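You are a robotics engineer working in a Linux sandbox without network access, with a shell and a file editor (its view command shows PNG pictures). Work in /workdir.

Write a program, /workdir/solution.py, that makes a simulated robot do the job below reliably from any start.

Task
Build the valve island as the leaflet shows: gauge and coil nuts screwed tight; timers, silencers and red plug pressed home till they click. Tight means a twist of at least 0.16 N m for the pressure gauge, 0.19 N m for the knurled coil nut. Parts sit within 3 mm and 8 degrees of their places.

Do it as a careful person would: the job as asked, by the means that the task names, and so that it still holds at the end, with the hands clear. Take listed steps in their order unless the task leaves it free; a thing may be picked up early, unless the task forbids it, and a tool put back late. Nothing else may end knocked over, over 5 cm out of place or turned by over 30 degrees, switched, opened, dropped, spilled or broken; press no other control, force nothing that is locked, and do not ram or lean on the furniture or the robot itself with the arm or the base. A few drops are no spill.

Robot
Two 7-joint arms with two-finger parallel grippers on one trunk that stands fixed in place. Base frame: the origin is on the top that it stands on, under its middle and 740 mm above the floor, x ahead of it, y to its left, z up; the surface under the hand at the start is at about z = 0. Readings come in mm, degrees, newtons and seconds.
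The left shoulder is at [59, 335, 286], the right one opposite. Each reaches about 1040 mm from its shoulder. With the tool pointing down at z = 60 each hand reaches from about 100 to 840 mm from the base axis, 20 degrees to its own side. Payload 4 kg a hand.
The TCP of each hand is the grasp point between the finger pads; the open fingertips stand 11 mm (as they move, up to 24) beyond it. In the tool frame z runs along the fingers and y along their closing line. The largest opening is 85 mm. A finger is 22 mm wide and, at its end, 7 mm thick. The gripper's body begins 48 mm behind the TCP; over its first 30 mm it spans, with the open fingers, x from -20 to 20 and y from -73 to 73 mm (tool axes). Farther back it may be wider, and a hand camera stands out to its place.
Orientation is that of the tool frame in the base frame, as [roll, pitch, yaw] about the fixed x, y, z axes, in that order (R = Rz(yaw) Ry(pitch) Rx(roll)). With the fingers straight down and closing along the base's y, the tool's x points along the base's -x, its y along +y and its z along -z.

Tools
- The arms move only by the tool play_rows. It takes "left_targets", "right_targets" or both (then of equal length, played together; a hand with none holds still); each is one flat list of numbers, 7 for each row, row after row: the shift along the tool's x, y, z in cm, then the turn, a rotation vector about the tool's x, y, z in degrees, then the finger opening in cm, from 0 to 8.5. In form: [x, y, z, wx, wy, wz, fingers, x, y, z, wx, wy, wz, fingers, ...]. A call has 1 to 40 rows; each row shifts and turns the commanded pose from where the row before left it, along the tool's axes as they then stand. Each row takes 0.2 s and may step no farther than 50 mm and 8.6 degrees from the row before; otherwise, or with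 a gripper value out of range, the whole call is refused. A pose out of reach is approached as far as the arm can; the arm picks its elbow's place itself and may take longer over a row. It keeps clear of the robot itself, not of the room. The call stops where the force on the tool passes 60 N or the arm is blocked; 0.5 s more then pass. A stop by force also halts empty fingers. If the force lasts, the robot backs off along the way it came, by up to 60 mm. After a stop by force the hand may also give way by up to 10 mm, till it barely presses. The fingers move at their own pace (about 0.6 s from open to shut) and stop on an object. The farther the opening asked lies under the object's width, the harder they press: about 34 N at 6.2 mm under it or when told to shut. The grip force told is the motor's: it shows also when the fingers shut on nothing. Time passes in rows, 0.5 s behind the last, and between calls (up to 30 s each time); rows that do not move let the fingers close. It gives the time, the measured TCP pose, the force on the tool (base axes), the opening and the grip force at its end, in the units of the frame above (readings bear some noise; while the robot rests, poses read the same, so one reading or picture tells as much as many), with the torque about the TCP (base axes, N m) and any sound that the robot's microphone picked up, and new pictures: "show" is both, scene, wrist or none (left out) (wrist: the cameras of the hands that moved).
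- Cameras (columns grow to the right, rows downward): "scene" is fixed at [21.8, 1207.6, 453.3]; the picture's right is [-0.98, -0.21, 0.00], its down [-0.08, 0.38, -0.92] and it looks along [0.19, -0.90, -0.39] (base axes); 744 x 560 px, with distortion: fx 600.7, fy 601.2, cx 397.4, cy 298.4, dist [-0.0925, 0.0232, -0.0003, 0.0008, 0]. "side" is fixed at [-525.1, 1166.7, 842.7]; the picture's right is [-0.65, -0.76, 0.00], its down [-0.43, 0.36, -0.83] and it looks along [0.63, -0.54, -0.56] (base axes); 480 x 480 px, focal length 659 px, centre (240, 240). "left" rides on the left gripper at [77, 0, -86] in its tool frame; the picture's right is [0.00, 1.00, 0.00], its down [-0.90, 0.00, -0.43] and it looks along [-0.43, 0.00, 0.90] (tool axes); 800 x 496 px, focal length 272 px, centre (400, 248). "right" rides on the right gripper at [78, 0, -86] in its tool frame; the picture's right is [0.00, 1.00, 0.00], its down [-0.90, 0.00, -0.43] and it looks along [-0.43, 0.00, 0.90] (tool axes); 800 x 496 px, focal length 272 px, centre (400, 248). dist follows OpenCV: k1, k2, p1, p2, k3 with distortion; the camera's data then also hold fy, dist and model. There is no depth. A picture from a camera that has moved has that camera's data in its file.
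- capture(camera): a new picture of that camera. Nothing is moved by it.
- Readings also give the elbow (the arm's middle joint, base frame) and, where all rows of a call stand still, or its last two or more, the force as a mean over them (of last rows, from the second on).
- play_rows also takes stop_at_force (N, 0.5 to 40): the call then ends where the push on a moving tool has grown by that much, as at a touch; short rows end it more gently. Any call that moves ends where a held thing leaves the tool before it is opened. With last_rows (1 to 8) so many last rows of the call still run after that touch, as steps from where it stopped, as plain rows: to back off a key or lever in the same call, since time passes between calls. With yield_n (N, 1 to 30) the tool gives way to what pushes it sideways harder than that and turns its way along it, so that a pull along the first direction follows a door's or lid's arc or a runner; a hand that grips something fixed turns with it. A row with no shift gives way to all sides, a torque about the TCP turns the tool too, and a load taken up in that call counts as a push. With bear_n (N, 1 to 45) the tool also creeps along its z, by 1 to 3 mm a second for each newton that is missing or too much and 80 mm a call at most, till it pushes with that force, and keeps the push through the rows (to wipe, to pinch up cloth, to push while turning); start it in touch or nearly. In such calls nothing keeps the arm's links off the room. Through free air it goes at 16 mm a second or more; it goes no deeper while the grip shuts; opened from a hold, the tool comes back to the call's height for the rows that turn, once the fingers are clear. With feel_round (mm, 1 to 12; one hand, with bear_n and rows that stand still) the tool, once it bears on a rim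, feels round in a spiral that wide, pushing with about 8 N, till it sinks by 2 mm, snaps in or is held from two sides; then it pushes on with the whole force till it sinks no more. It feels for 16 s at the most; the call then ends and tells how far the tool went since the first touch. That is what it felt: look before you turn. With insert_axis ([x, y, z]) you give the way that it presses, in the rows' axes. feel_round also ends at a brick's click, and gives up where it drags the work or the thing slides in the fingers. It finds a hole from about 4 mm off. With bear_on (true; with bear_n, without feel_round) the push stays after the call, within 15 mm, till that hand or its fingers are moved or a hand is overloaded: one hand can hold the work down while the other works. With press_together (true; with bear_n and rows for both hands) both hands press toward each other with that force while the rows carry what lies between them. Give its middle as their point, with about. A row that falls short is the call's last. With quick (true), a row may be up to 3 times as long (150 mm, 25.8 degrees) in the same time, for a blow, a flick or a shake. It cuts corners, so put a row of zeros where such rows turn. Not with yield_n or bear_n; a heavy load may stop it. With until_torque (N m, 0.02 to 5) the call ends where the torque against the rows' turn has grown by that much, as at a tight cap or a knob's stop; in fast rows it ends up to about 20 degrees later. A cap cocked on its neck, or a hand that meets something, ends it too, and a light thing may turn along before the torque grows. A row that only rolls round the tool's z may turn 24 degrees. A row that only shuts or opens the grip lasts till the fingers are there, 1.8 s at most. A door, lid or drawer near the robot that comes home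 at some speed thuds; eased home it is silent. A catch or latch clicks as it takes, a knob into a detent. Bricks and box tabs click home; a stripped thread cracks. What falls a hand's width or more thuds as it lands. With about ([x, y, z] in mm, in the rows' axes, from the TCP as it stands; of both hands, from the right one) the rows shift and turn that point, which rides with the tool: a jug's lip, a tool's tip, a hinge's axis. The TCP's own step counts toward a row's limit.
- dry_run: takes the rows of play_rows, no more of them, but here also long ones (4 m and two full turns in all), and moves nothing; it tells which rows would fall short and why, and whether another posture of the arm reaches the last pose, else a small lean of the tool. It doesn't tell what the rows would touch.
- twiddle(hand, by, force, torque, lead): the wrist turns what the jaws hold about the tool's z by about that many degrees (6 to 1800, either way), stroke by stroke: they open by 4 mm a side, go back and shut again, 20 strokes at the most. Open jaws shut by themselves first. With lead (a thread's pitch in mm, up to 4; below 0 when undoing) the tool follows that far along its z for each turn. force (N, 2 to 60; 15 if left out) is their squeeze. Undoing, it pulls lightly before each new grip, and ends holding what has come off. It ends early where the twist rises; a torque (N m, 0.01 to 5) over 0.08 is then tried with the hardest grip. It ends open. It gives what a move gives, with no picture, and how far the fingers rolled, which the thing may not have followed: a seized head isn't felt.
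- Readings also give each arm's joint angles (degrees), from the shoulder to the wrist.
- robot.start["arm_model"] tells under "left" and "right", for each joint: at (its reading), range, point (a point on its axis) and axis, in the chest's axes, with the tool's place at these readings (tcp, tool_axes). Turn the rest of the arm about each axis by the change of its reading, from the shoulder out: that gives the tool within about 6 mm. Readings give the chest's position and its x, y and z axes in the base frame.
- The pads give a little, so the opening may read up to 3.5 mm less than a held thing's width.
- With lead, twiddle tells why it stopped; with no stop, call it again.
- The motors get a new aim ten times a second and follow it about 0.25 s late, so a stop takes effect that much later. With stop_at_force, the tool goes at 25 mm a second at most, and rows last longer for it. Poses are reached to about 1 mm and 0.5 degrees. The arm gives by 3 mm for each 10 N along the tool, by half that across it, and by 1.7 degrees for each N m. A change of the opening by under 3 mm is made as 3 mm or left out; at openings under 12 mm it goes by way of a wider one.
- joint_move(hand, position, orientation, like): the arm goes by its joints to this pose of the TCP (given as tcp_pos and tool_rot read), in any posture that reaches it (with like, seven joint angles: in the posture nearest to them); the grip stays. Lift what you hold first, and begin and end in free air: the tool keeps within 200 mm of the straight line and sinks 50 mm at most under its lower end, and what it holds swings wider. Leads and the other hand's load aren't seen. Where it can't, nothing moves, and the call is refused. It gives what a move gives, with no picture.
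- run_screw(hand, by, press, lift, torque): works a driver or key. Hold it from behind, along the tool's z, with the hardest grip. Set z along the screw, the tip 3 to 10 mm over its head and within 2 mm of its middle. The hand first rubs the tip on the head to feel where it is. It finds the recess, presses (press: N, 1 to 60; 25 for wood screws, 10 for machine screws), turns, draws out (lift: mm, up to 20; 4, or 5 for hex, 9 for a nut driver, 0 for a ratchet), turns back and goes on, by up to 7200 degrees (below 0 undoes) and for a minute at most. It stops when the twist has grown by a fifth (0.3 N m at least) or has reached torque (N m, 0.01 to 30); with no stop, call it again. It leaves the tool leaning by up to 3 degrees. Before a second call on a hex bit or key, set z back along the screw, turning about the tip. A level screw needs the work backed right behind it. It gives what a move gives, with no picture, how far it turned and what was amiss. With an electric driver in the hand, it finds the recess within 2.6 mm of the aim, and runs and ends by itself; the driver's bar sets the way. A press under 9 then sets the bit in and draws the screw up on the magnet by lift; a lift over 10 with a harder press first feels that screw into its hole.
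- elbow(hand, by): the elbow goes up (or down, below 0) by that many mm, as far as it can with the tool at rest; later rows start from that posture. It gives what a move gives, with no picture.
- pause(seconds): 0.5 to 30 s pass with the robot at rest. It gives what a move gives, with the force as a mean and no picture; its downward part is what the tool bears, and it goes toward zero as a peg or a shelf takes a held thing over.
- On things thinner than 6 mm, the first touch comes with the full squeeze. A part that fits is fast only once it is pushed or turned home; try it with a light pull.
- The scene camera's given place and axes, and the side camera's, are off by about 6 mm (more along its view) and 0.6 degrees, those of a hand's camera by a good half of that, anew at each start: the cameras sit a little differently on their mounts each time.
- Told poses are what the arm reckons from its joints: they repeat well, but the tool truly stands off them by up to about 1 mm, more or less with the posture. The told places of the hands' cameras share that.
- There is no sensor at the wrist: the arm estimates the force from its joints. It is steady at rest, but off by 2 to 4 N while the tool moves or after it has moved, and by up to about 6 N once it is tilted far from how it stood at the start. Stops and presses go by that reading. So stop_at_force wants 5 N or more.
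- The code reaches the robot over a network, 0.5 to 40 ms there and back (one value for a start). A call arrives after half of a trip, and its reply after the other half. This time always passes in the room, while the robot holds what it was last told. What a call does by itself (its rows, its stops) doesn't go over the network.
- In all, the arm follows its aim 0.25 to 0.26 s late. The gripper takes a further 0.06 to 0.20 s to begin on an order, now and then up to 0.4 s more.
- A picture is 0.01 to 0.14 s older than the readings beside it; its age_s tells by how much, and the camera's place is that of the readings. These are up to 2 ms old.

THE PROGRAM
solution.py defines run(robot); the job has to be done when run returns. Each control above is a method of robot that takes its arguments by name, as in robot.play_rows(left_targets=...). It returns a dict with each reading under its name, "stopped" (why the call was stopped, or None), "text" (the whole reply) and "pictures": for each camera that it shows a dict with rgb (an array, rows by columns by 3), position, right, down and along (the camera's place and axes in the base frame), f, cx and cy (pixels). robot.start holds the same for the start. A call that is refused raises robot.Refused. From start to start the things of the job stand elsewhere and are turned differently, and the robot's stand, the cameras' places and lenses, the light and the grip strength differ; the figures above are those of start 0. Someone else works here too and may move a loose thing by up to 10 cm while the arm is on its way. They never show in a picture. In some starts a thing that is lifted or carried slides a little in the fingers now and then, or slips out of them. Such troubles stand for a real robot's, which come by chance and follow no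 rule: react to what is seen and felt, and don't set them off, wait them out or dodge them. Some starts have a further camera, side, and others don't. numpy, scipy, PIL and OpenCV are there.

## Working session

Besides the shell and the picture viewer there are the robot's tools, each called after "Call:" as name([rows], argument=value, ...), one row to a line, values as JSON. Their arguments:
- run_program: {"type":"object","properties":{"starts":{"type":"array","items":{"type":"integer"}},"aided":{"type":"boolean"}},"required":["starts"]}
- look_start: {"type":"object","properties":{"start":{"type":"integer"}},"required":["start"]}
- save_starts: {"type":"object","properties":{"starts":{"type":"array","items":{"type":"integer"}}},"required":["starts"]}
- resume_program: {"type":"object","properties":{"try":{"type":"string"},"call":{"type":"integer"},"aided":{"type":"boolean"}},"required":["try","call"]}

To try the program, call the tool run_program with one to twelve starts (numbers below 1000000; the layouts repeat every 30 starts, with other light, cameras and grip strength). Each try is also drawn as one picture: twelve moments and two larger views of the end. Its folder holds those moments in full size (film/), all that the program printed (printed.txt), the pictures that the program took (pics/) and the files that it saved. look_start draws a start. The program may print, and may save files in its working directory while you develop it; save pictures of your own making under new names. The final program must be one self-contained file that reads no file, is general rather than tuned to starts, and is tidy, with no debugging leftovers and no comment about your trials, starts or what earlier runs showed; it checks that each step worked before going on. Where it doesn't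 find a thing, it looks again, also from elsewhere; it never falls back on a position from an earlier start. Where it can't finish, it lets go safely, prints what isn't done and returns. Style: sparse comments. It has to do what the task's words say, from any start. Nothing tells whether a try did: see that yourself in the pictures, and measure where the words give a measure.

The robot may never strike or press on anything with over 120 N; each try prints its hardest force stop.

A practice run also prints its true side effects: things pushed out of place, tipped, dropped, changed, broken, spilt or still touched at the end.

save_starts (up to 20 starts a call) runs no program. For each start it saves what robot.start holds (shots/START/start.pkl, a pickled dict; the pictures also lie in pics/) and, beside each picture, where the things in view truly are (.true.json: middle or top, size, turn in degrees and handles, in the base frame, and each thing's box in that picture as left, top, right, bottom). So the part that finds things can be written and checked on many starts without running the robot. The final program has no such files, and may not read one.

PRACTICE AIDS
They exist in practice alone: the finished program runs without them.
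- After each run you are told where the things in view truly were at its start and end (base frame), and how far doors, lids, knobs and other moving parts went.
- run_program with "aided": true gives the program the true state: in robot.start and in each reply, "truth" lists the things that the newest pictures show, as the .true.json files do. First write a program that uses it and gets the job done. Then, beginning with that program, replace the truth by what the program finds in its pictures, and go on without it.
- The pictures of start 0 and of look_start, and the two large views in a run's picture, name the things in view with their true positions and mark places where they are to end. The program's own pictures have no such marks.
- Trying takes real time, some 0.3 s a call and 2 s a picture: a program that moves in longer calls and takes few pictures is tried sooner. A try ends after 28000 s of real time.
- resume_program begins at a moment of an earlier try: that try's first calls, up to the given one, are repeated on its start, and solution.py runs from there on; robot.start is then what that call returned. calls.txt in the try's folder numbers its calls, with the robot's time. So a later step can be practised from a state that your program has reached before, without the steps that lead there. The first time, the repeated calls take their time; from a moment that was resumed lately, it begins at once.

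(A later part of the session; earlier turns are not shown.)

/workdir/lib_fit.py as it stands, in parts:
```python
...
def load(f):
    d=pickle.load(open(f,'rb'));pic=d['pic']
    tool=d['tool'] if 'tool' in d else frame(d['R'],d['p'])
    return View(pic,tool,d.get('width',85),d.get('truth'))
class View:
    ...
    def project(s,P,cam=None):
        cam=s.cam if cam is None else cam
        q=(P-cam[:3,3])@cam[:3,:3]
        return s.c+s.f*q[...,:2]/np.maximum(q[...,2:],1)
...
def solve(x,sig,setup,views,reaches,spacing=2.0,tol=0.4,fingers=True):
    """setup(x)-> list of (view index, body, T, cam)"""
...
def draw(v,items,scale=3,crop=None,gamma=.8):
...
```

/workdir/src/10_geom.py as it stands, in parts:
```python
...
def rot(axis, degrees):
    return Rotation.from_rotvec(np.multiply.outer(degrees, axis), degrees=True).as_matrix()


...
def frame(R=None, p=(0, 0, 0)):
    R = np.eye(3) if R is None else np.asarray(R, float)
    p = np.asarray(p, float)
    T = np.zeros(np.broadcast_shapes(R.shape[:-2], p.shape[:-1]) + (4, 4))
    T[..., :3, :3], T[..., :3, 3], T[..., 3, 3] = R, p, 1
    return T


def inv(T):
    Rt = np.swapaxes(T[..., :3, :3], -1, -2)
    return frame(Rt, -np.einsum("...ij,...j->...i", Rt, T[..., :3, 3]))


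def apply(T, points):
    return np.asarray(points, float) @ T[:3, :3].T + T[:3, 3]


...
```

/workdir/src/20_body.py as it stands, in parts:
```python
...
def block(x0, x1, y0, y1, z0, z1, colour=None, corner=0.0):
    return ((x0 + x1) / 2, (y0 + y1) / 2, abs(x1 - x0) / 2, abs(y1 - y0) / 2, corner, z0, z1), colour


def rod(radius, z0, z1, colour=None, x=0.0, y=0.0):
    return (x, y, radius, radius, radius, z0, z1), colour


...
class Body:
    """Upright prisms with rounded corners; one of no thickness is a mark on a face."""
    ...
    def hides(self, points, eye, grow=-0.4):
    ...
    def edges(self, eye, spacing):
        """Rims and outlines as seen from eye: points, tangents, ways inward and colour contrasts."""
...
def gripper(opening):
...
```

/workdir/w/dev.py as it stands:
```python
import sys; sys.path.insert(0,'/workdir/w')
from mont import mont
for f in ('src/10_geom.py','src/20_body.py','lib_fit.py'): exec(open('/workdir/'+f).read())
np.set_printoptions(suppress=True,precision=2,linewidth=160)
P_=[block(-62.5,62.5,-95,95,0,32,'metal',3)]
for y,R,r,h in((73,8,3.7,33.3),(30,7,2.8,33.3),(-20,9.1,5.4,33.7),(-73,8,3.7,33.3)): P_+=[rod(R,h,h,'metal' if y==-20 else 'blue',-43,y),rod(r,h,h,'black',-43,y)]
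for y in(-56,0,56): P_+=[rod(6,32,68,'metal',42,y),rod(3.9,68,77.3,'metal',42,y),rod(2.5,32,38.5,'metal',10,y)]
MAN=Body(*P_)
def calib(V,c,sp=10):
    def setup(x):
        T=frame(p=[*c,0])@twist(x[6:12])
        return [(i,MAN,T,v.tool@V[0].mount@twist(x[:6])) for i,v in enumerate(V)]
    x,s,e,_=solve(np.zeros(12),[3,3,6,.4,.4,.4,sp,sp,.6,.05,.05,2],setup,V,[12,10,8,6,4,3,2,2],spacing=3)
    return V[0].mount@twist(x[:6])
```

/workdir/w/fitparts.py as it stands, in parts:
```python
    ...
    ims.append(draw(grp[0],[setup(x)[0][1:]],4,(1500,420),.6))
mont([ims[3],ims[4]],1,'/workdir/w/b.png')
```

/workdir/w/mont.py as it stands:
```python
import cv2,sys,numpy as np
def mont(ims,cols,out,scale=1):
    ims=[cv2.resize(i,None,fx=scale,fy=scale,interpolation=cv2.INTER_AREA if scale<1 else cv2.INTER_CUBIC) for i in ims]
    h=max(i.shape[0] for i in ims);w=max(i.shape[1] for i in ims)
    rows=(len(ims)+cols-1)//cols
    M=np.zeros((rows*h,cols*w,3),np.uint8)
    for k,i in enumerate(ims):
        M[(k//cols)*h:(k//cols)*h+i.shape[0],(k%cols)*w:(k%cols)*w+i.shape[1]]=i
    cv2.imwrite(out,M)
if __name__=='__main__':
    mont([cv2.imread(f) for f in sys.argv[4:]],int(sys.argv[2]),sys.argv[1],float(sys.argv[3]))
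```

View /workdir/w/a.png

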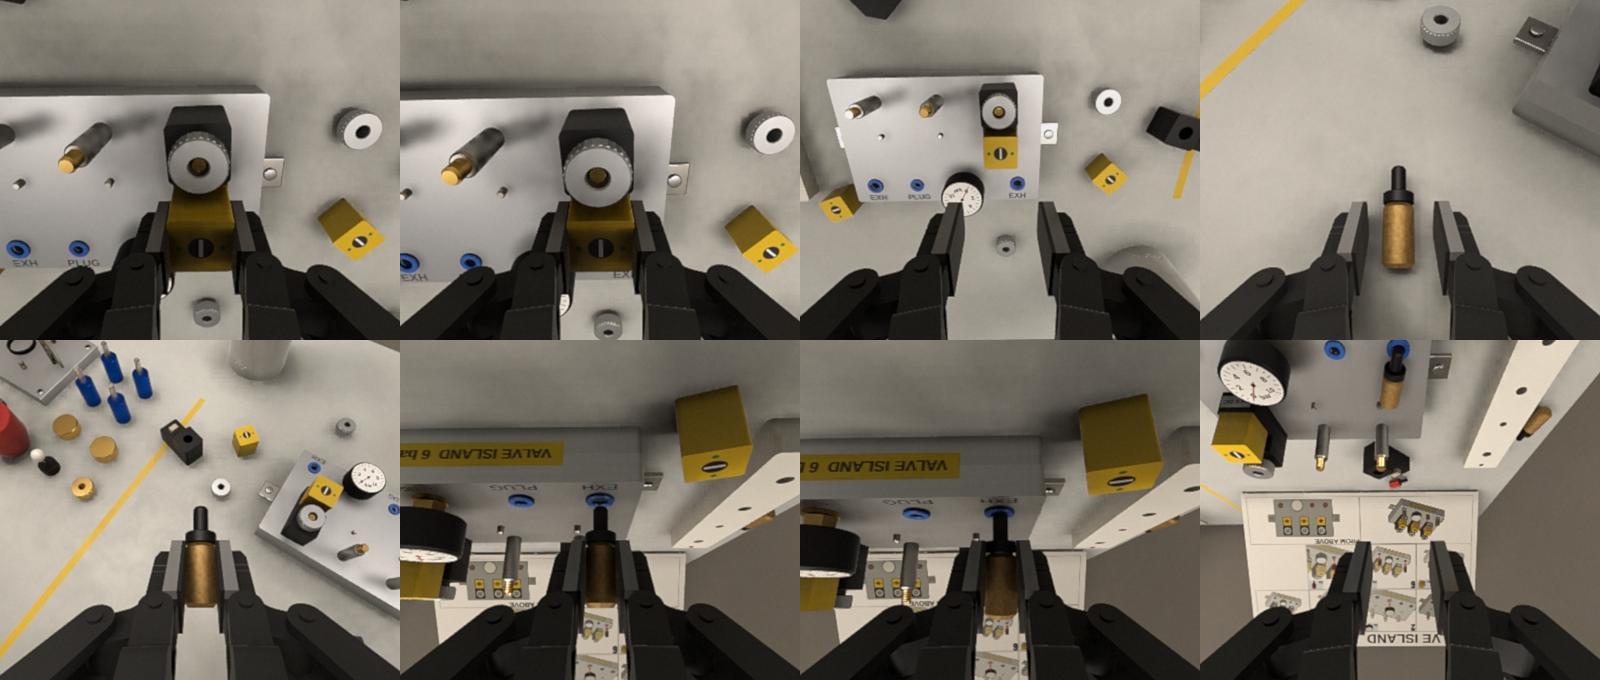

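```bash
cd /workdir
cat > w/cent.py <<'E'
CENT={}
for ss,c in (((0,12,15),(210,515)),((2,7,9,10,11,14,16,18,20,21,24,26,29),(260,565)),((27,),(160,565)),((4,6,13,17,28),(210,215)),((1,3,5,8,19,25),(260,165)),((22,),(260,215)),((23,),(260,165))):
    for s in ss: CENT[s]=c
import json,glob
def truth(s):
    out={}
    for f in sorted(glob.glob(f'/workdir/shots/{s}/**/*.true.json',recursive=True)):
        d=json.load(open(f));d=d if isinstance(d,list) else d.get('things',d)
        for o in d: out[(o['name'],tuple(o['centre']))]=o
    return list(out.values())
E
python3 - <<'E'
exec(open('w/cent.py').read())
import collections,numpy as np
own=('black solenoid coil','bronze silencer','red blanking plug','pressure gauge','knurled coil nut','yellow cycle timer')
C=collections.defaultdict(list)
for s in range(30):
    T=truth(s);c=CENT[s]
    n=sum(o['name'] in own for o in T)
    if n!=13: print(s,'parts',n,end='; ')
    for o in T:
        if o['name'] not in own and o['centre'][1]-c[1]>-700: C[(o['name'],o['centre'][0]-c[0],o['centre'][1]-c[1],tuple(o['size']),o['yaw'])].append(s)
        elif o['name'] in own and o['tilt'] not in (0,90) or (o['name']=='pressure gauge' and o['tilt']): print(s,o['name'],o['centre'],o['tilt'],o['yaw'],o['foot_top_z'])
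for k,v in sorted(C.items()): print(k,v if len(v)<8 else len(v))
E
```

```text
1 pressure gauge [281.0, 447.0, 20.0] 90 179.0 [-8.0, 47.0]
7 pressure gauge [325.0, 691.0, 20.0] 90 -1.0 [-4.0, 43.0]
12 pressure gauge [371.0, 602.0, 19.0] 180 89.0 [0.0, 37.0]
14 pressure gauge [409.0, 692.0, 20.0] 90 180.0 [-4.0, 43.0]
17 pressure gauge [175.0, 446.0, 20.0] 90 180.0 [-8.0, 48.0]
21 red blanking plug [273.0, 678.0, 11.0] 105 13.0 [0.0, 22.0]
28 pressure gauge [301.0, 341.0, 20.0] 90 1.0 [-8.0, 47.0]
('blue riser', 10.0, -405.0, (24.0, 24.0, 63.0), -90.0) [10, 11, 14]
('blue riser', 10.0, -347.0, (24.0, 24.0, 63.0), -90.0) [23]
('blue riser', 10.0, -297.0, (24.0, 24.0, 63.0), -90.0) [1]
('brass anvil', 71.0, -400.0, (36.0, 36.0, 16.0), -90.0) [12]
('brass anvil', 71.0, -330.0, (36.0, 36.0, 16.0), -90.0) 12
('brass anvil', 71.0, -280.0, (36.0, 36.0, 16.0), -90.0) [1]
('brass thumb nut', 132.0, -315.0, (28.0, 28.0, 14.0), 180.0) 12
('brass thumb nut', 132.0, -265.0, (28.0, 28.0, 14.0), 180.0) [1]
('datum ball', 132.0, -377.0, (24.0, 24.0, 44.0), 180.0) [0, 10, 11, 12, 17, 26]
('grey console deck', 133.0, -605.0, (190.0, 94.0, 10.0), -90.0) 9
('large red gauge cup', 132.0, -449.0, (58.0, 58.0, 76.0), -90.0) 17
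('leaflet', 334.0, -15.0, (420.0, 193.0, 265.0), -91.0) [7]
('leaflet', 338.0, -17.0, (420.0, 193.0, 265.0), -92.0) [21]
('leaflet', 345.0, 18.0, (420.0, 193.0, 265.0), -90.0) [5]
('leaflet', 349.0, 16.0, (420.0, 193.0, 265.0), -89.0) [28]
('leaflet', 354.0, -605.0, (420.0, 193.0, 265.0), -90.0) 11
('leaflet', 354.0, 0.0, (420.0, 193.0, 265.0), -90.0) 11
```

```bash
cd /workdir && sed -i 's/((1,3,5,8,19,25),(260,165)),((22,),(260,215))/((3,5,8,19,25),(260,165)),((1,22,),(260,215))/' w/cent.py && cat > w/grip.py <<'E'
exec(open('/workdir/w/dev.py').read())
ims=[]
for st in (0,2,9,10,11,14):
    s=pickle.load(open(f'/workdir/shots/{st}/start.pkl','rb'));p=s['pictures']['scene']
    T=frame(Rotation.from_euler('xyz',s['left_tool_rot'],degrees=True).as_matrix(),s['left_tcp_pos'])
    R=np.column_stack([p['right'],p['down'],p['along']]);K=np.array([[p['f'],0,p['cx']],[0,p.get('fy',p['f']),p['cy']],[0,0,1]])
    def pr(P): return cv2.projectPoints((apply(T,P)-p['position'])@R,np.zeros(3),np.zeros(3),K,np.array(p.get('dist',[0]*5),float))[0][:,0]
    c=pr(np.array([[20,0,-70.]]))[0]
    im=cv2.resize((255*(p['rgb'][...,::-1]/255.)**.6).astype(np.uint8),None,fx=3,fy=3,interpolation=cv2.INTER_CUBIC)
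    g=np.array([[x,0,z] for x in range(-40,121,20) for z in range(-200,21,20)],float)
    for q,u in zip(g,pr(g)*3): cv2.circle(im,tuple(int(a) for a in u),3 if (q[0]==0 and q[2]%100==0) else 1,(0,255,0),-1)
    u=pr(np.array([[77,0,-86.]]))[0]*3;cv2.circle(im,tuple(int(a) for a in u),3,(0,0,255),-1)
    print(st,s['left_tcp_pos'],s['left_tool_rot'],c,apply(inv(T),p['position']))
    ims.append(cv2.getRectSubPix(im,(500,520),tuple(c*3)))
mont(ims,3,'/workdir/w/a.png')
E
python3 w/grip.py
```

```text
0 [374.4, 548.3, 357.3] [180.0, 0.0, 179.9] [232.4  76.9] [353.75 658.68 -96.  ]
2 [67.9, 805.3, 271.8] [180.0, 0.0, 180.0] [534.29 281.35] [  12.1  422.5 -286.3]
9 [422.8, 492.4, 353.5] [-180.0, 0.0, 179.9] [361.04 119.55] [ 741.56  949.91 -318.7 ]
10 [63.3, 677.1, 326.7] [180.0, 0.0, 179.8] [507.91 182.89] [ 336.28  796.23 -318.7 ]
11 [68.2, 805.1, 308.1] [180.0, 0.0, 180.0] [420.46 184.8 ] [ 306.6  408.4 -190.7]
14 [64.8, 801.5, 296.3] [180.0, 0.0, -180.0] [532.93 125.74] [ 11.5 491.9 -67.2]
```

View /workdir/w/a.png

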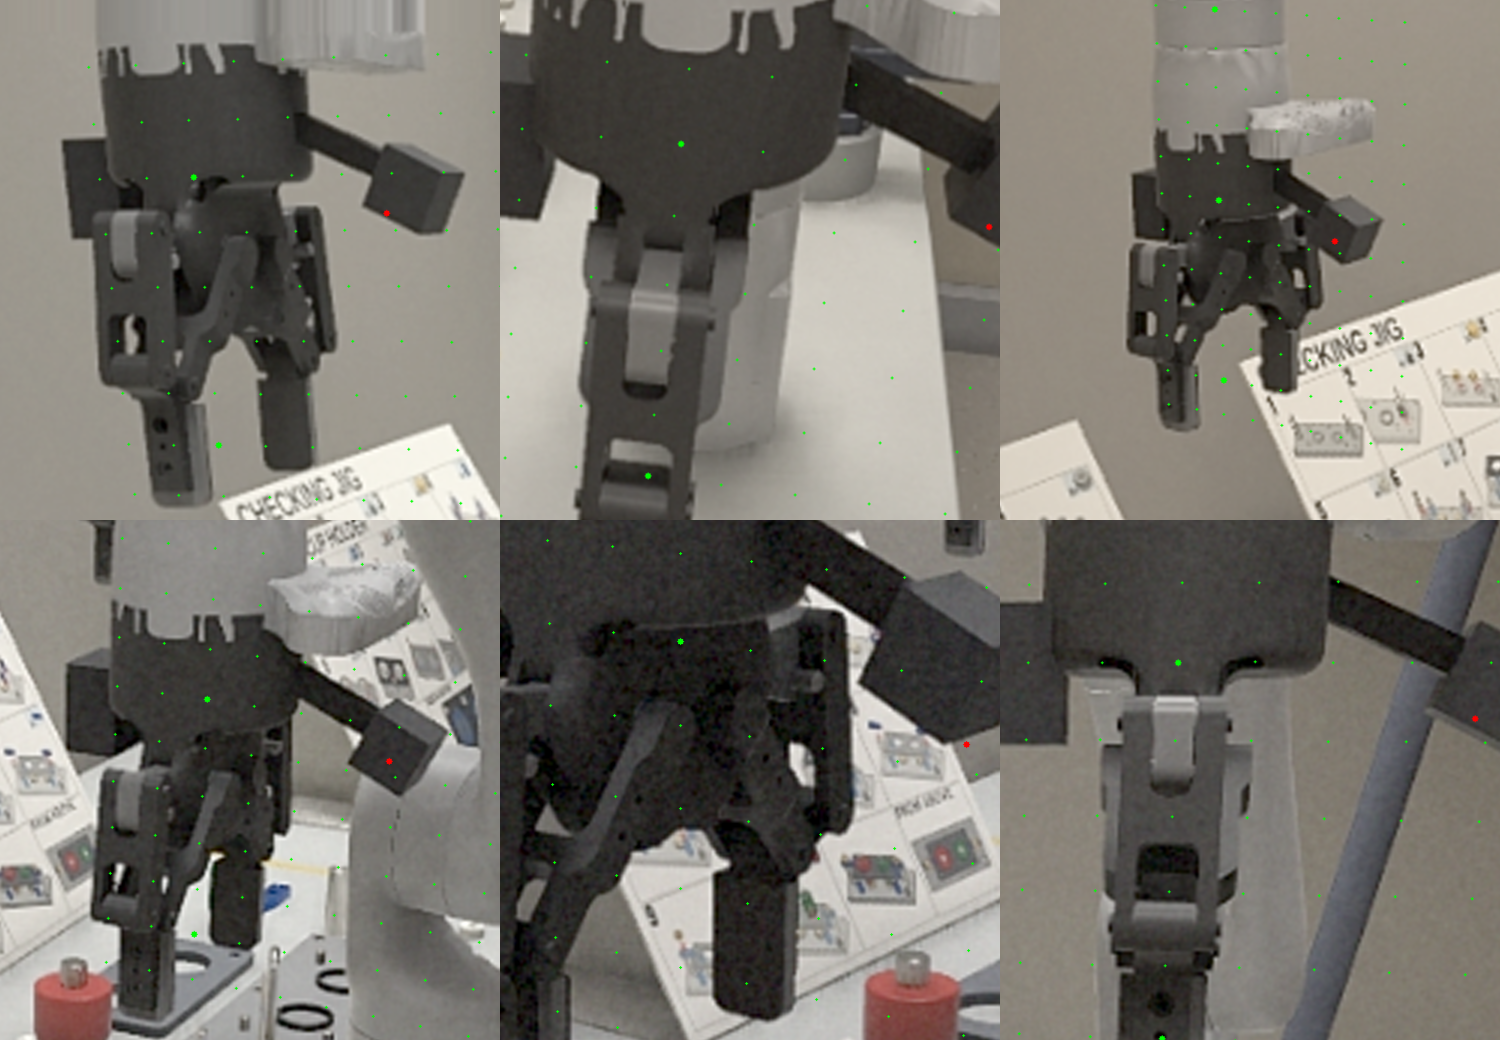

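```bash
cd /workdir
cat > w/top.py <<'E'
exec(open('/workdir/w/dev.py').read());exec(open('/workdir/w/cent.py').read())
import collections
print(collections.Counter((k,tuple(sorted(set(p)-{'rgb','position','right','down','along','cx','cy'})),round(p['f']),p['rgb'].shape) for st in range(30) for k,p in pickle.load(open(f'/workdir/shots/{st}/start.pkl','rb'))['pictures'].items() if k in('left','right')))
MS=pickle.load(open('/workdir/w/mounts.pkl','rb'))
ims=[]
for st,i,z in ((2,0,0),(21,0,0)):
    v=load(f'/workdir/runs/006_start{st}/v{i}.pkl');v.cam=v.tool@MS[st];c=CENT[st]
    xs=np.arange(400,-400,-1.);ys=np.arange(350,-560,-1.)
    P=np.stack(np.broadcast_arrays(xs[:,None]+c[0],ys[None]+c[1],z),-1).astype(float)
    im=cv2.remap(v.rgb[...,::-1].copy(),v.project(P).astype(np.float32),None,cv2.INTER_CUBIC)
    for x in range(-400,401,50):
        for y in range(-550,351,50): cv2.circle(im,(350-y,400-x),3 if x==0 and y==0 else 1,(0,0,255),-1)
    ims.append(im)
mont(ims,2,'/workdir/w/a.png',.85)
E
python3 w/top.py
```

```text
Counter({('right', ('age_s', 'f'), 272, (496, 800, 3)): 30, ('left', ('age_s', 'f'), 272, (496, 800, 3)): 30})
```

View /workdir/w/a.png

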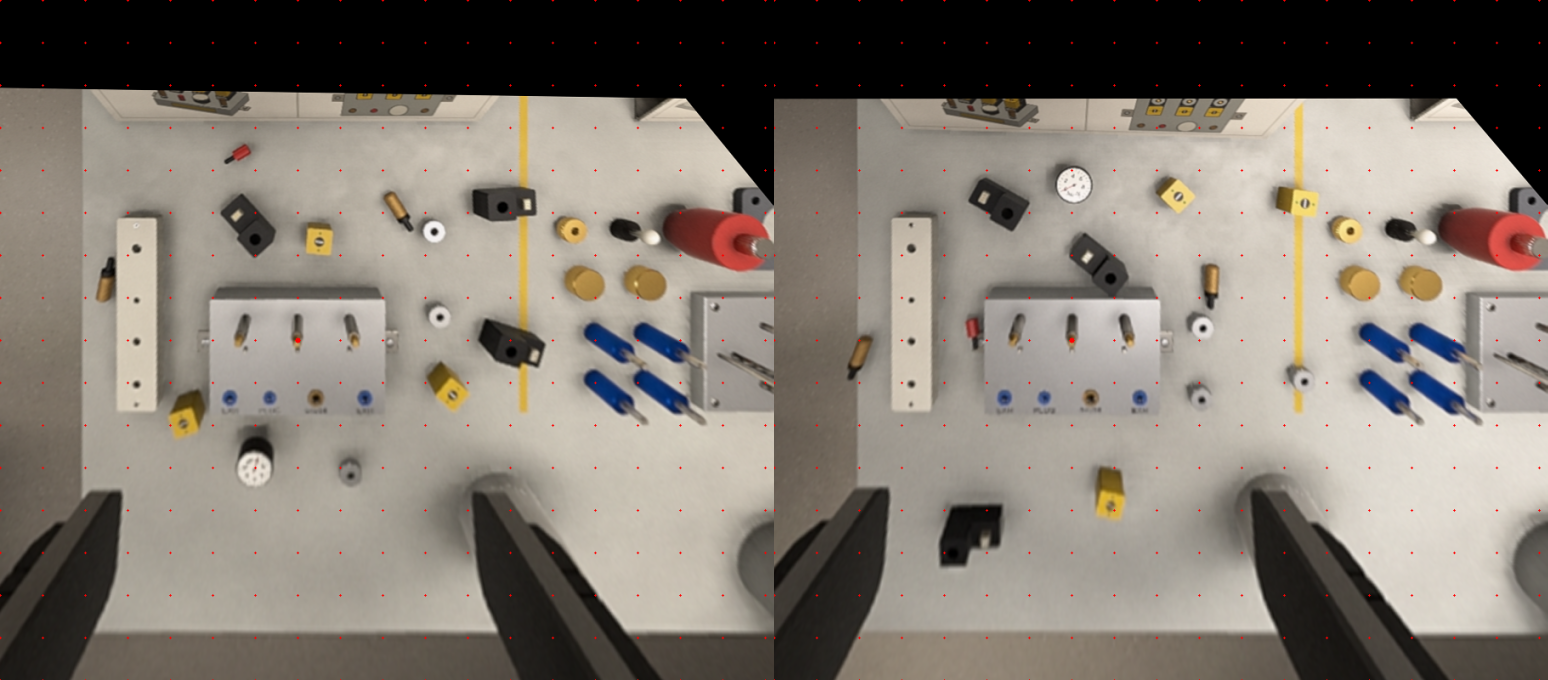

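```bash
cd /workdir && cat > w/fit2.py <<'E'
exec(open('/workdir/w/dev.py').read());exec(open('/workdir/w/cent.py').read())
MS=pickle.load(open('/workdir/w/mounts.pkl','rb'))
class N:
    def __init__(s,d): s.__dict__.update(d)
def views(st,files):
    V=[load('/workdir/runs/'+f+'.pkl') for f in files]
    for v in V: v.cam=v.tool@MS[st]
    return V
def lying(c,yaw,L,s=-1): return frame(rot(Z,yaw)@rot(Y,90),c)@frame(p=[0,0,-L/2])
def rack(d): return Body(block(d.x0,d.x1,d.y0,d.y1,0,d.h,'white',2))
def tab(d): return Body(block(-d.a,d.a,-d.l,-95,0,d.h,'metal'),rod(d.r,d.h,d.b,'metal',0,-d.y))
def sil(d): return Body(rod(d.r,0,d.h,'black'),rod(d.cr,d.h,d.ch,'black'),rod(d.R,d.ch,50,'bronze'))
def coil(d): return Body(block(-d.t,15,-15,15,0,36,'black',d.k),block(-47,-d.t,-15,15,0,d.h,'black',d.k),rod(d.r,36,36,'black'),block(d.cx-d.ca,d.cx+d.ca,-d.cb,d.cb,d.h,d.ch,'white',.5))
def timer(d): return Body(block(-d.a,d.a,-d.a,d.a,0,30,'yellow',d.k),rod(d.r,d.dz,d.dz,'black'),rod(d.lr,30,30,'metal',0,d.ly),rod(d.lr,30,30,'metal',0,-d.ly),block(-d.sl,d.sl,-d.sw,d.sw,d.dz,d.dz,'white'))
def nut(d): return Body(rod(d.R,d.h,d.h2,'metal'),rod(d.R2,14,14,'metal'),rod(7.5,0,d.h,'metal'),rod(d.r,14,14,'black'))
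R9=lambda *n:views(2,['009_start2/'+k for k in n]);R11=lambda *n:views(2,['011_start2/'+k for k in n])
C=frame(p=[260,565,0])
jobs=[(rack,dict(x0=-70,x1=147,y0=161,y1=199,h=18),R11('sil_after','sil_hover','timer_after')+views(2,[f'006_start2/v{i}' for i in(5,6,7,3,2)]),C,.01),
(tab,dict(a=10,l=115,h=3,r=4,b=6,y=106),R9('nut_hover','coil_hover','coil_down')+R11('timer_down','sil_held'),C,.01),
(sil,dict(r=4,h=14,cr=7.8,ch=20,R=7.8),R11('sil_at','timer_after')+R9('nut_hover','coil_hover','coil_held'),lying([412,447,8],33,50),1),
(coil,dict(t=15,h=20,r=6.5,cx=-32,ca=4,cb=6,ch=28,k=2),R9('nut_hover','coil_held')+R11('sil_held')+views(2,[f'006_start2/v{i}' for i in(4,6,7)]),frame(rot(Z,72),[264,320,0])@frame(p=[16,0,0]),1),
(timer,dict(a=13.5,k=2,r=5.3,dz=30.5,lr=1.3,ly=9,sl=4.5,sw=.8),R9('coil_down','coil_hover','nut_hover','coil_after')+views(2,['006_start2/v5']),frame(rot(Z,85),[385,541,0]),1),
(nut,dict(R=12.5,h=5,h2=13.3,R2=11.7,r=4.3),R9('nut_hover','coil_down','coil_hover','coil_held')+R11('sil_at','timer_down'),frame(p=[294,403,0]),1)]
ims=[]
for fn,D,V,T0,sl in jobs:
    keys=list(D)
    def setup(x):
        B=fn(N(dict(zip(keys,x[6:]))));T=frame(p=x[:3])@T0@frame(rot(x[3:6],1.))
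        return [(i,B,T,v.cam) for i,v in enumerate(V)]
    x,s,e,_=solve(np.r_[np.zeros(6),list(D.values())],np.r_[sl*np.array([2,2,.7,1,1,1]),[2]*len(D)],setup,V,[6,5,4,3,3,2,2,1.5],spacing=1.5)
    print(fn.__name__,x[:6],round(e,2),{k:round(float(v),1) for k,v in zip(keys,x[6:])})
    ims.append(draw(V[0],[setup(x)[0][1:]],5 if len(ims) else 2,(500,500)))
mont(ims,3,'/workdir/w/a.png')
E
python3 w/fit2.py
```

```text
rack [ 0.   -0.    0.   -0.   -0.01  0.01] 0.16 {'x0': -67.8, 'x1': 148.2, 'y0': 157.6, 'y1': 202.1, 'h': 20.8}
tab [-0. -0.  0.  0. -0. -0.] 0.43 {'a': 11.3, 'l': 116.0, 'h': 3.1, 'r': 4.5, 'b': 7.3, 'y': 106.2}
sil [ 0.71  0.68  0.04  0.41  0.47 -0.  ] 0.23 {'r': 3.7, 'h': 14.1, 'cr': 7.7, 'ch': 19.2, 'R': 7.7}
coil [-0.7   0.1   0.02  0.33  0.58  0.92] 0.19 {'t': 15.0, 'h': 19.1, 'r': 5.8, 'cx': -32.3, 'ca': 3.6, 'cb': 5.9, 'ch': 27.0, 'k': 4.3}
timer [ 0.04  0.43  0.49 -0.3  -0.11 -0.36] 0.16 {'a': 13.5, 'k': 2.5, 'r': 5.3, 'dz': 30.5, 'lr': 1.2, 'ly': 9.1, 'sl': 4.6, 'sw': 0.9}
nut [-0.02  0.04 -0.25 -0.48 -0.16 -0.  ] 0.21 {'R': 11.9, 'h': 3.6, 'h2': 14.0, 'R2': 11.9, 'r': 4.5}
```

View /workdir/w/a.png

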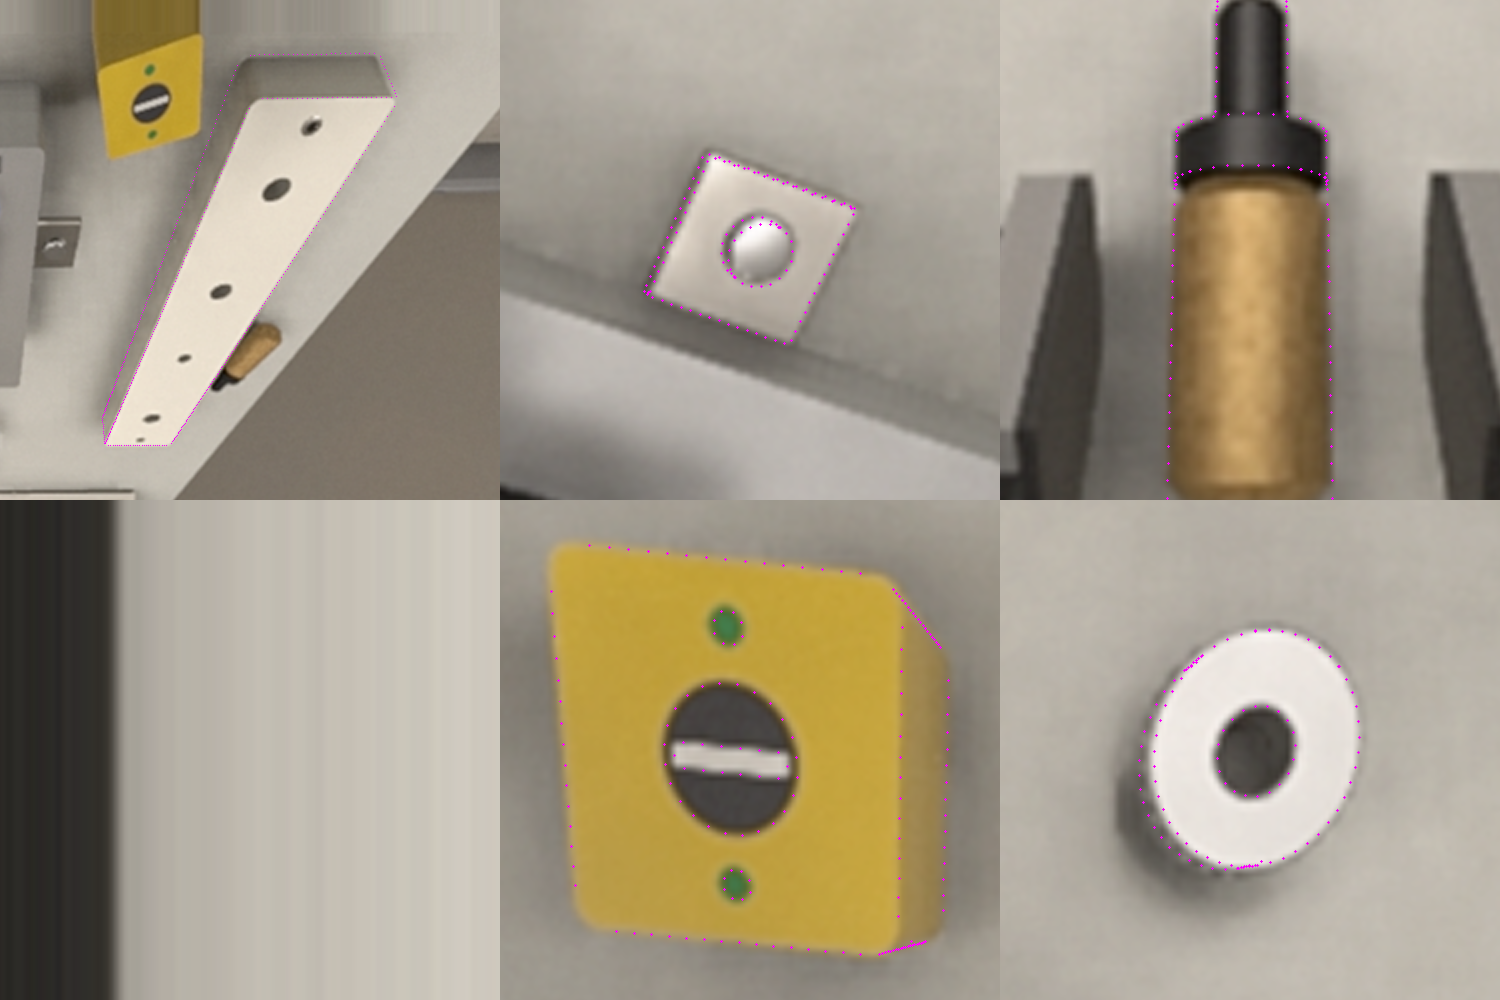

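```bash
cd /workdir && python3 - <<'E'
exec(open('/workdir/w/dev.py').read());exec(open('/workdir/w/cent.py').read())
ims=[]
for st in range(30):
    s=pickle.load(open(f'/workdir/shots/{st}/start.pkl','rb'))
    if st==0: print({k:v for k,v in s['arm_model']['left'].items() if k in('range','point')})
    if st<30: print(st,CENT[st],np.round(s['left_tcp_pos']),np.round(s['right_tcp_pos']),s['arm_model']['left']['point'][0][:2],round(s['chest position'][2]),end=' | ' if st%2==0 else '\n')
    if st in (1,3,4,5,9,13,19,23,27): ims.append((s['pictures'].get('side') or s['pictures']['scene'])['rgb'][...,::-1])
ims=[cv2.resize(i,(int(i.shape[1]*340/i.shape[0]),340)) for i in ims]
mont(ims,3,'w/a.png')
E
```

```text
{'range': [[-175.0, 175.0], [-126.0, 126.0], [-175.0, 175.0], [2.0, 145.0], [-175.0, 175.0], [-117.0, 117.0], [-175.0, 175.0]], 'point': [[60.0, 330.0, -128.3], [58.8, 335.2, 0.0], [91.8, 349.6, 207.4], [130.3, 352.8, 414.3], [293.3, 481.0, 392.2], [374.2, 548.4, 381.2], [374.2, 548.4, 213.7]]}
0 (210, 515) [374. 548. 357.] [375.  35. 278.] [60.0, 330.0] 286 | 1 (260, 215) [368. 508. 354.] [374.  33. 282.] [60.0, 330.0] 286
2 (260, 565) [ 68. 805. 272.] [375.  18. 325.] [60.0, 330.0] 286 | 3 (260, 165) [447. 441. 314.] [374.  35. 360.] [60.0, 330.0] 286
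4 (210, 215) [397. 436. 348.] [373.  52. 304.] [60.0, 330.0] 286 | 5 (260, 165) [421. 550. 336.] [375.  31. 367.] [60.0, 330.0] 286
6 (210, 215) [411. 630. 316.] [372.  58. 250.] [60.0, 330.0] 286 | 7 (260, 565) [403. 481. 312.] [374.  39. 365.] [60.0, 330.0] 286
8 (260, 165) [365. 505. 345.] [375.  35. 280.] [60.0, 330.0] 286 | 9 (260, 565) [423. 492. 354.] [375.  32. 315.] [60.0, 330.0] 286
10 (260, 565) [ 63. 677. 327.] [370.  71. 365.] [60.0, 330.0] 286 | 11 (260, 565) [ 68. 805. 308.] [370.  73. 327.] [60.0, 330.0] 286
12 (210, 515) [422. 491. 338.] [371.  62. 249.] [60.0, 330.0] 286 | 13 (210, 215) [399. 606. 342.] [374.  42. 249.] [60.0, 330.0] 286
14 (260, 565) [ 65. 802. 296.] [374.  46. 334.] [60.0, 330.0] 286 | 15 (210, 515) [396. 585. 315.] [374.  35. 361.] [60.0, 330.0] 286
16 (260, 565) [ 62. 677. 312.] [375.  37. 348.] [60.0, 330.0] 286 | 17 (210, 215) [493. 542. 307.] [376.   7. 316.] [60.0, 330.0] 286
18 (260, 565) [ 62. 676. 308.] [375.  20. 368.] [60.0, 330.0] 286 | 19 (260, 165) [446. 413. 331.] [374.  43. 350.] [60.0, 330.0] 286
20 (260, 565) [ 65. 801. 278.] [376.  21. 324.] [60.0, 330.0] 286 | 21 (260, 565) [459. 520. 348.] [452.  83. 327.] [60.0, 330.0] 286
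22 (260, 215) [467. 528. 337.] [369.  71. 349.] [60.0, 330.0] 286 | 23 (260, 165) [480. 404. 363.] [375. -23. 338.] [60.0, 330.0] 286
24 (260, 565) [ 62. 676. 378.] [376.  12. 302.] [60.0, 330.0] 286 | 25 (260, 165) [444. 534. 314.] [369.  70. 375.] [60.0, 330.0] 286
26 (260, 565) [361. 513. 359.] [453.  78. 299.] [60.0, 330.0] 286 | 27 (160, 565) [406. 617. 280.] [375.  40. 352.] [60.0, 330.0] 286
28 (210, 215) [364. 483. 366.] [372.  56. 344.] [60.0, 330.0] 286 | 29 (260, 565) [ 62. 677. 324.] [376.  16. 330.] [60.0, 330.0] 286
```

View /workdir/w/a.png

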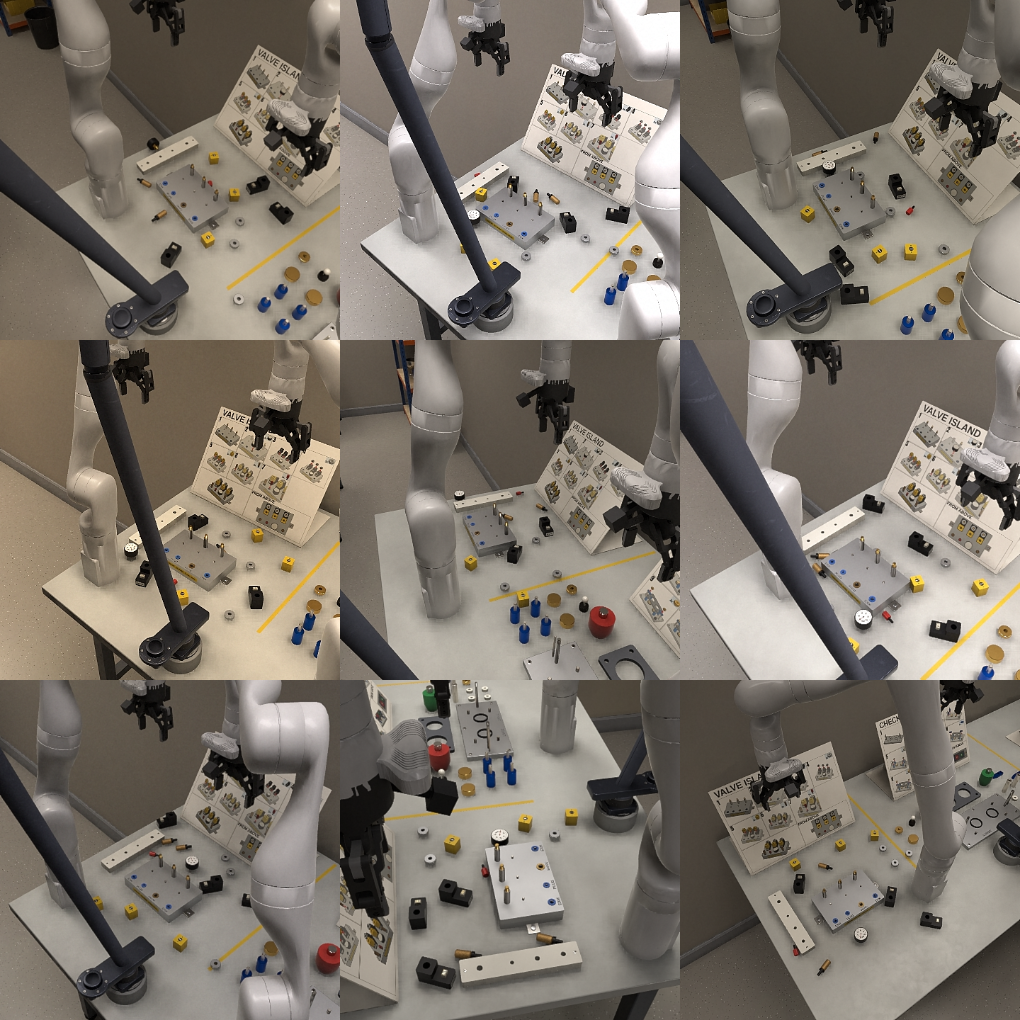

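```bash
cd /workdir && cat > w/mast.py <<'E'
exec(open('/workdir/w/dev.py').read());exec(open('/workdir/w/cent.py').read())
print([(o['name'][-6:],o['centre'],o['yaw']) for s in range(30) for o in truth(s) if np.hypot(*o['centre'][:2])<170 and 'blue' not in o['name']])
M=Body(rod(44,0,52,'metal'),block(-88,82,-32,32,58,70,'metal',12),rod(20,70,120,'metal',10),rod(46,0,156,'metal',60,330))
ims=[]
for st,cam in ((4,'side'),(23,'side'),(23,'scene'),(4,'right'),(1,'side'),(23,'right')):
    s=pickle.load(open(f'/workdir/shots/{st}/start.pkl','rb'));p=s['pictures'].get(cam) or s['pictures']['scene']
    R=np.column_stack([p['right'],p['down'],p['along']]);K=np.array([[p['f'],0,p['cx']],[0,p.get('fy',p['f']),p['cy']],[0,0,1]])
    def pr(P): return cv2.projectPoints((P-p['position'])@R,np.zeros(3),np.zeros(3),K,np.array(p.get('dist',[0]*5),float))[0][:,0]
    im=cv2.resize((255*(p['rgb'][...,::-1]/255.)**.6).astype(np.uint8),None,fx=2,fy=2,interpolation=cv2.INTER_CUBIC)
    for u in pr(M.edges(np.array(p['position']),4)[0])*2: cv2.circle(im,tuple(int(a) for a in u),1,(0,255,0),-1)
    ims.append(cv2.getRectSubPix(im,(500,400),tuple(pr(np.array([[0,0,70.]]))[0]*2)))
mont(ims,3,'/workdir/w/a.png')
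MS=pickle.load(open('/workdir/w/mounts.pkl','rb'))
ims=[]
for f in ('006_start2/v5','009_start2/coil_after','011_start2/timer_hover','011_start2/sil_held'):
    v=load(f'/workdir/runs/{f}.pkl');cam=MS[2]
    uv=np.mgrid[100:700:2,180:496:2].reshape(2,-1).T
    P=apply(cam,np.column_stack([(uv-v.c)/v.f,np.ones(len(uv))])*400)
    h=gripper(v.width).hides(P,cam[:3,3],0).reshape(300,-1).T.astype(np.uint8)
    im=(255*(v.rgb[180:,100:700,::-1]/255.)**.5).astype(np.uint8).copy()
    cv2.drawContours(im,[c*2 for c in cv2.findContours(h,cv2.RETR_LIST,cv2.CHAIN_APPROX_NONE)[0]],-1,(0,0,255),1)
    ims.append(im)
mont(ims,2,'/workdir/w/b.png',1.2)
E
python3 w/mast.py
```

```text
[('d coil', [109.0, 98.0, 18.0], 115.0), (' timer', [94.0, 82.0, 15.0], 75.0), ('d coil', [102.0, -21.0, 18.0], 67.0), ('d coil', [114.0, 64.0, 18.0], 10.0), ('il nut', [166.0, -20.0, 7.0], 145.0), (' timer', [127.0, 101.0, 15.0], -124.0), ('d coil', [106.0, 131.0, 18.0], 9.0), (' timer', [143.0, -49.0, 15.0], 13.0), (' timer', [113.0, -52.0, 15.0], -37.0), (' timer', [97.0, 127.0, 15.0], 5.0), (' gauge', [119.0, 119.0, 19.0], -48.0), (' timer', [57.0, 90.0, 15.0], -80.0), (' timer', [126.0, -60.0, 15.0], 116.0), (' timer', [105.0, -10.0, 15.0], 80.0), ('il nut', [157.0, 35.0, 7.0], -14.0), ('il nut', [129.0, -25.0, 7.0], -169.0), ('il nut', [88.0, 92.0, 7.0], -85.0), ('il nut', [97.0, 63.0, 7.0], 14.0)]
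```

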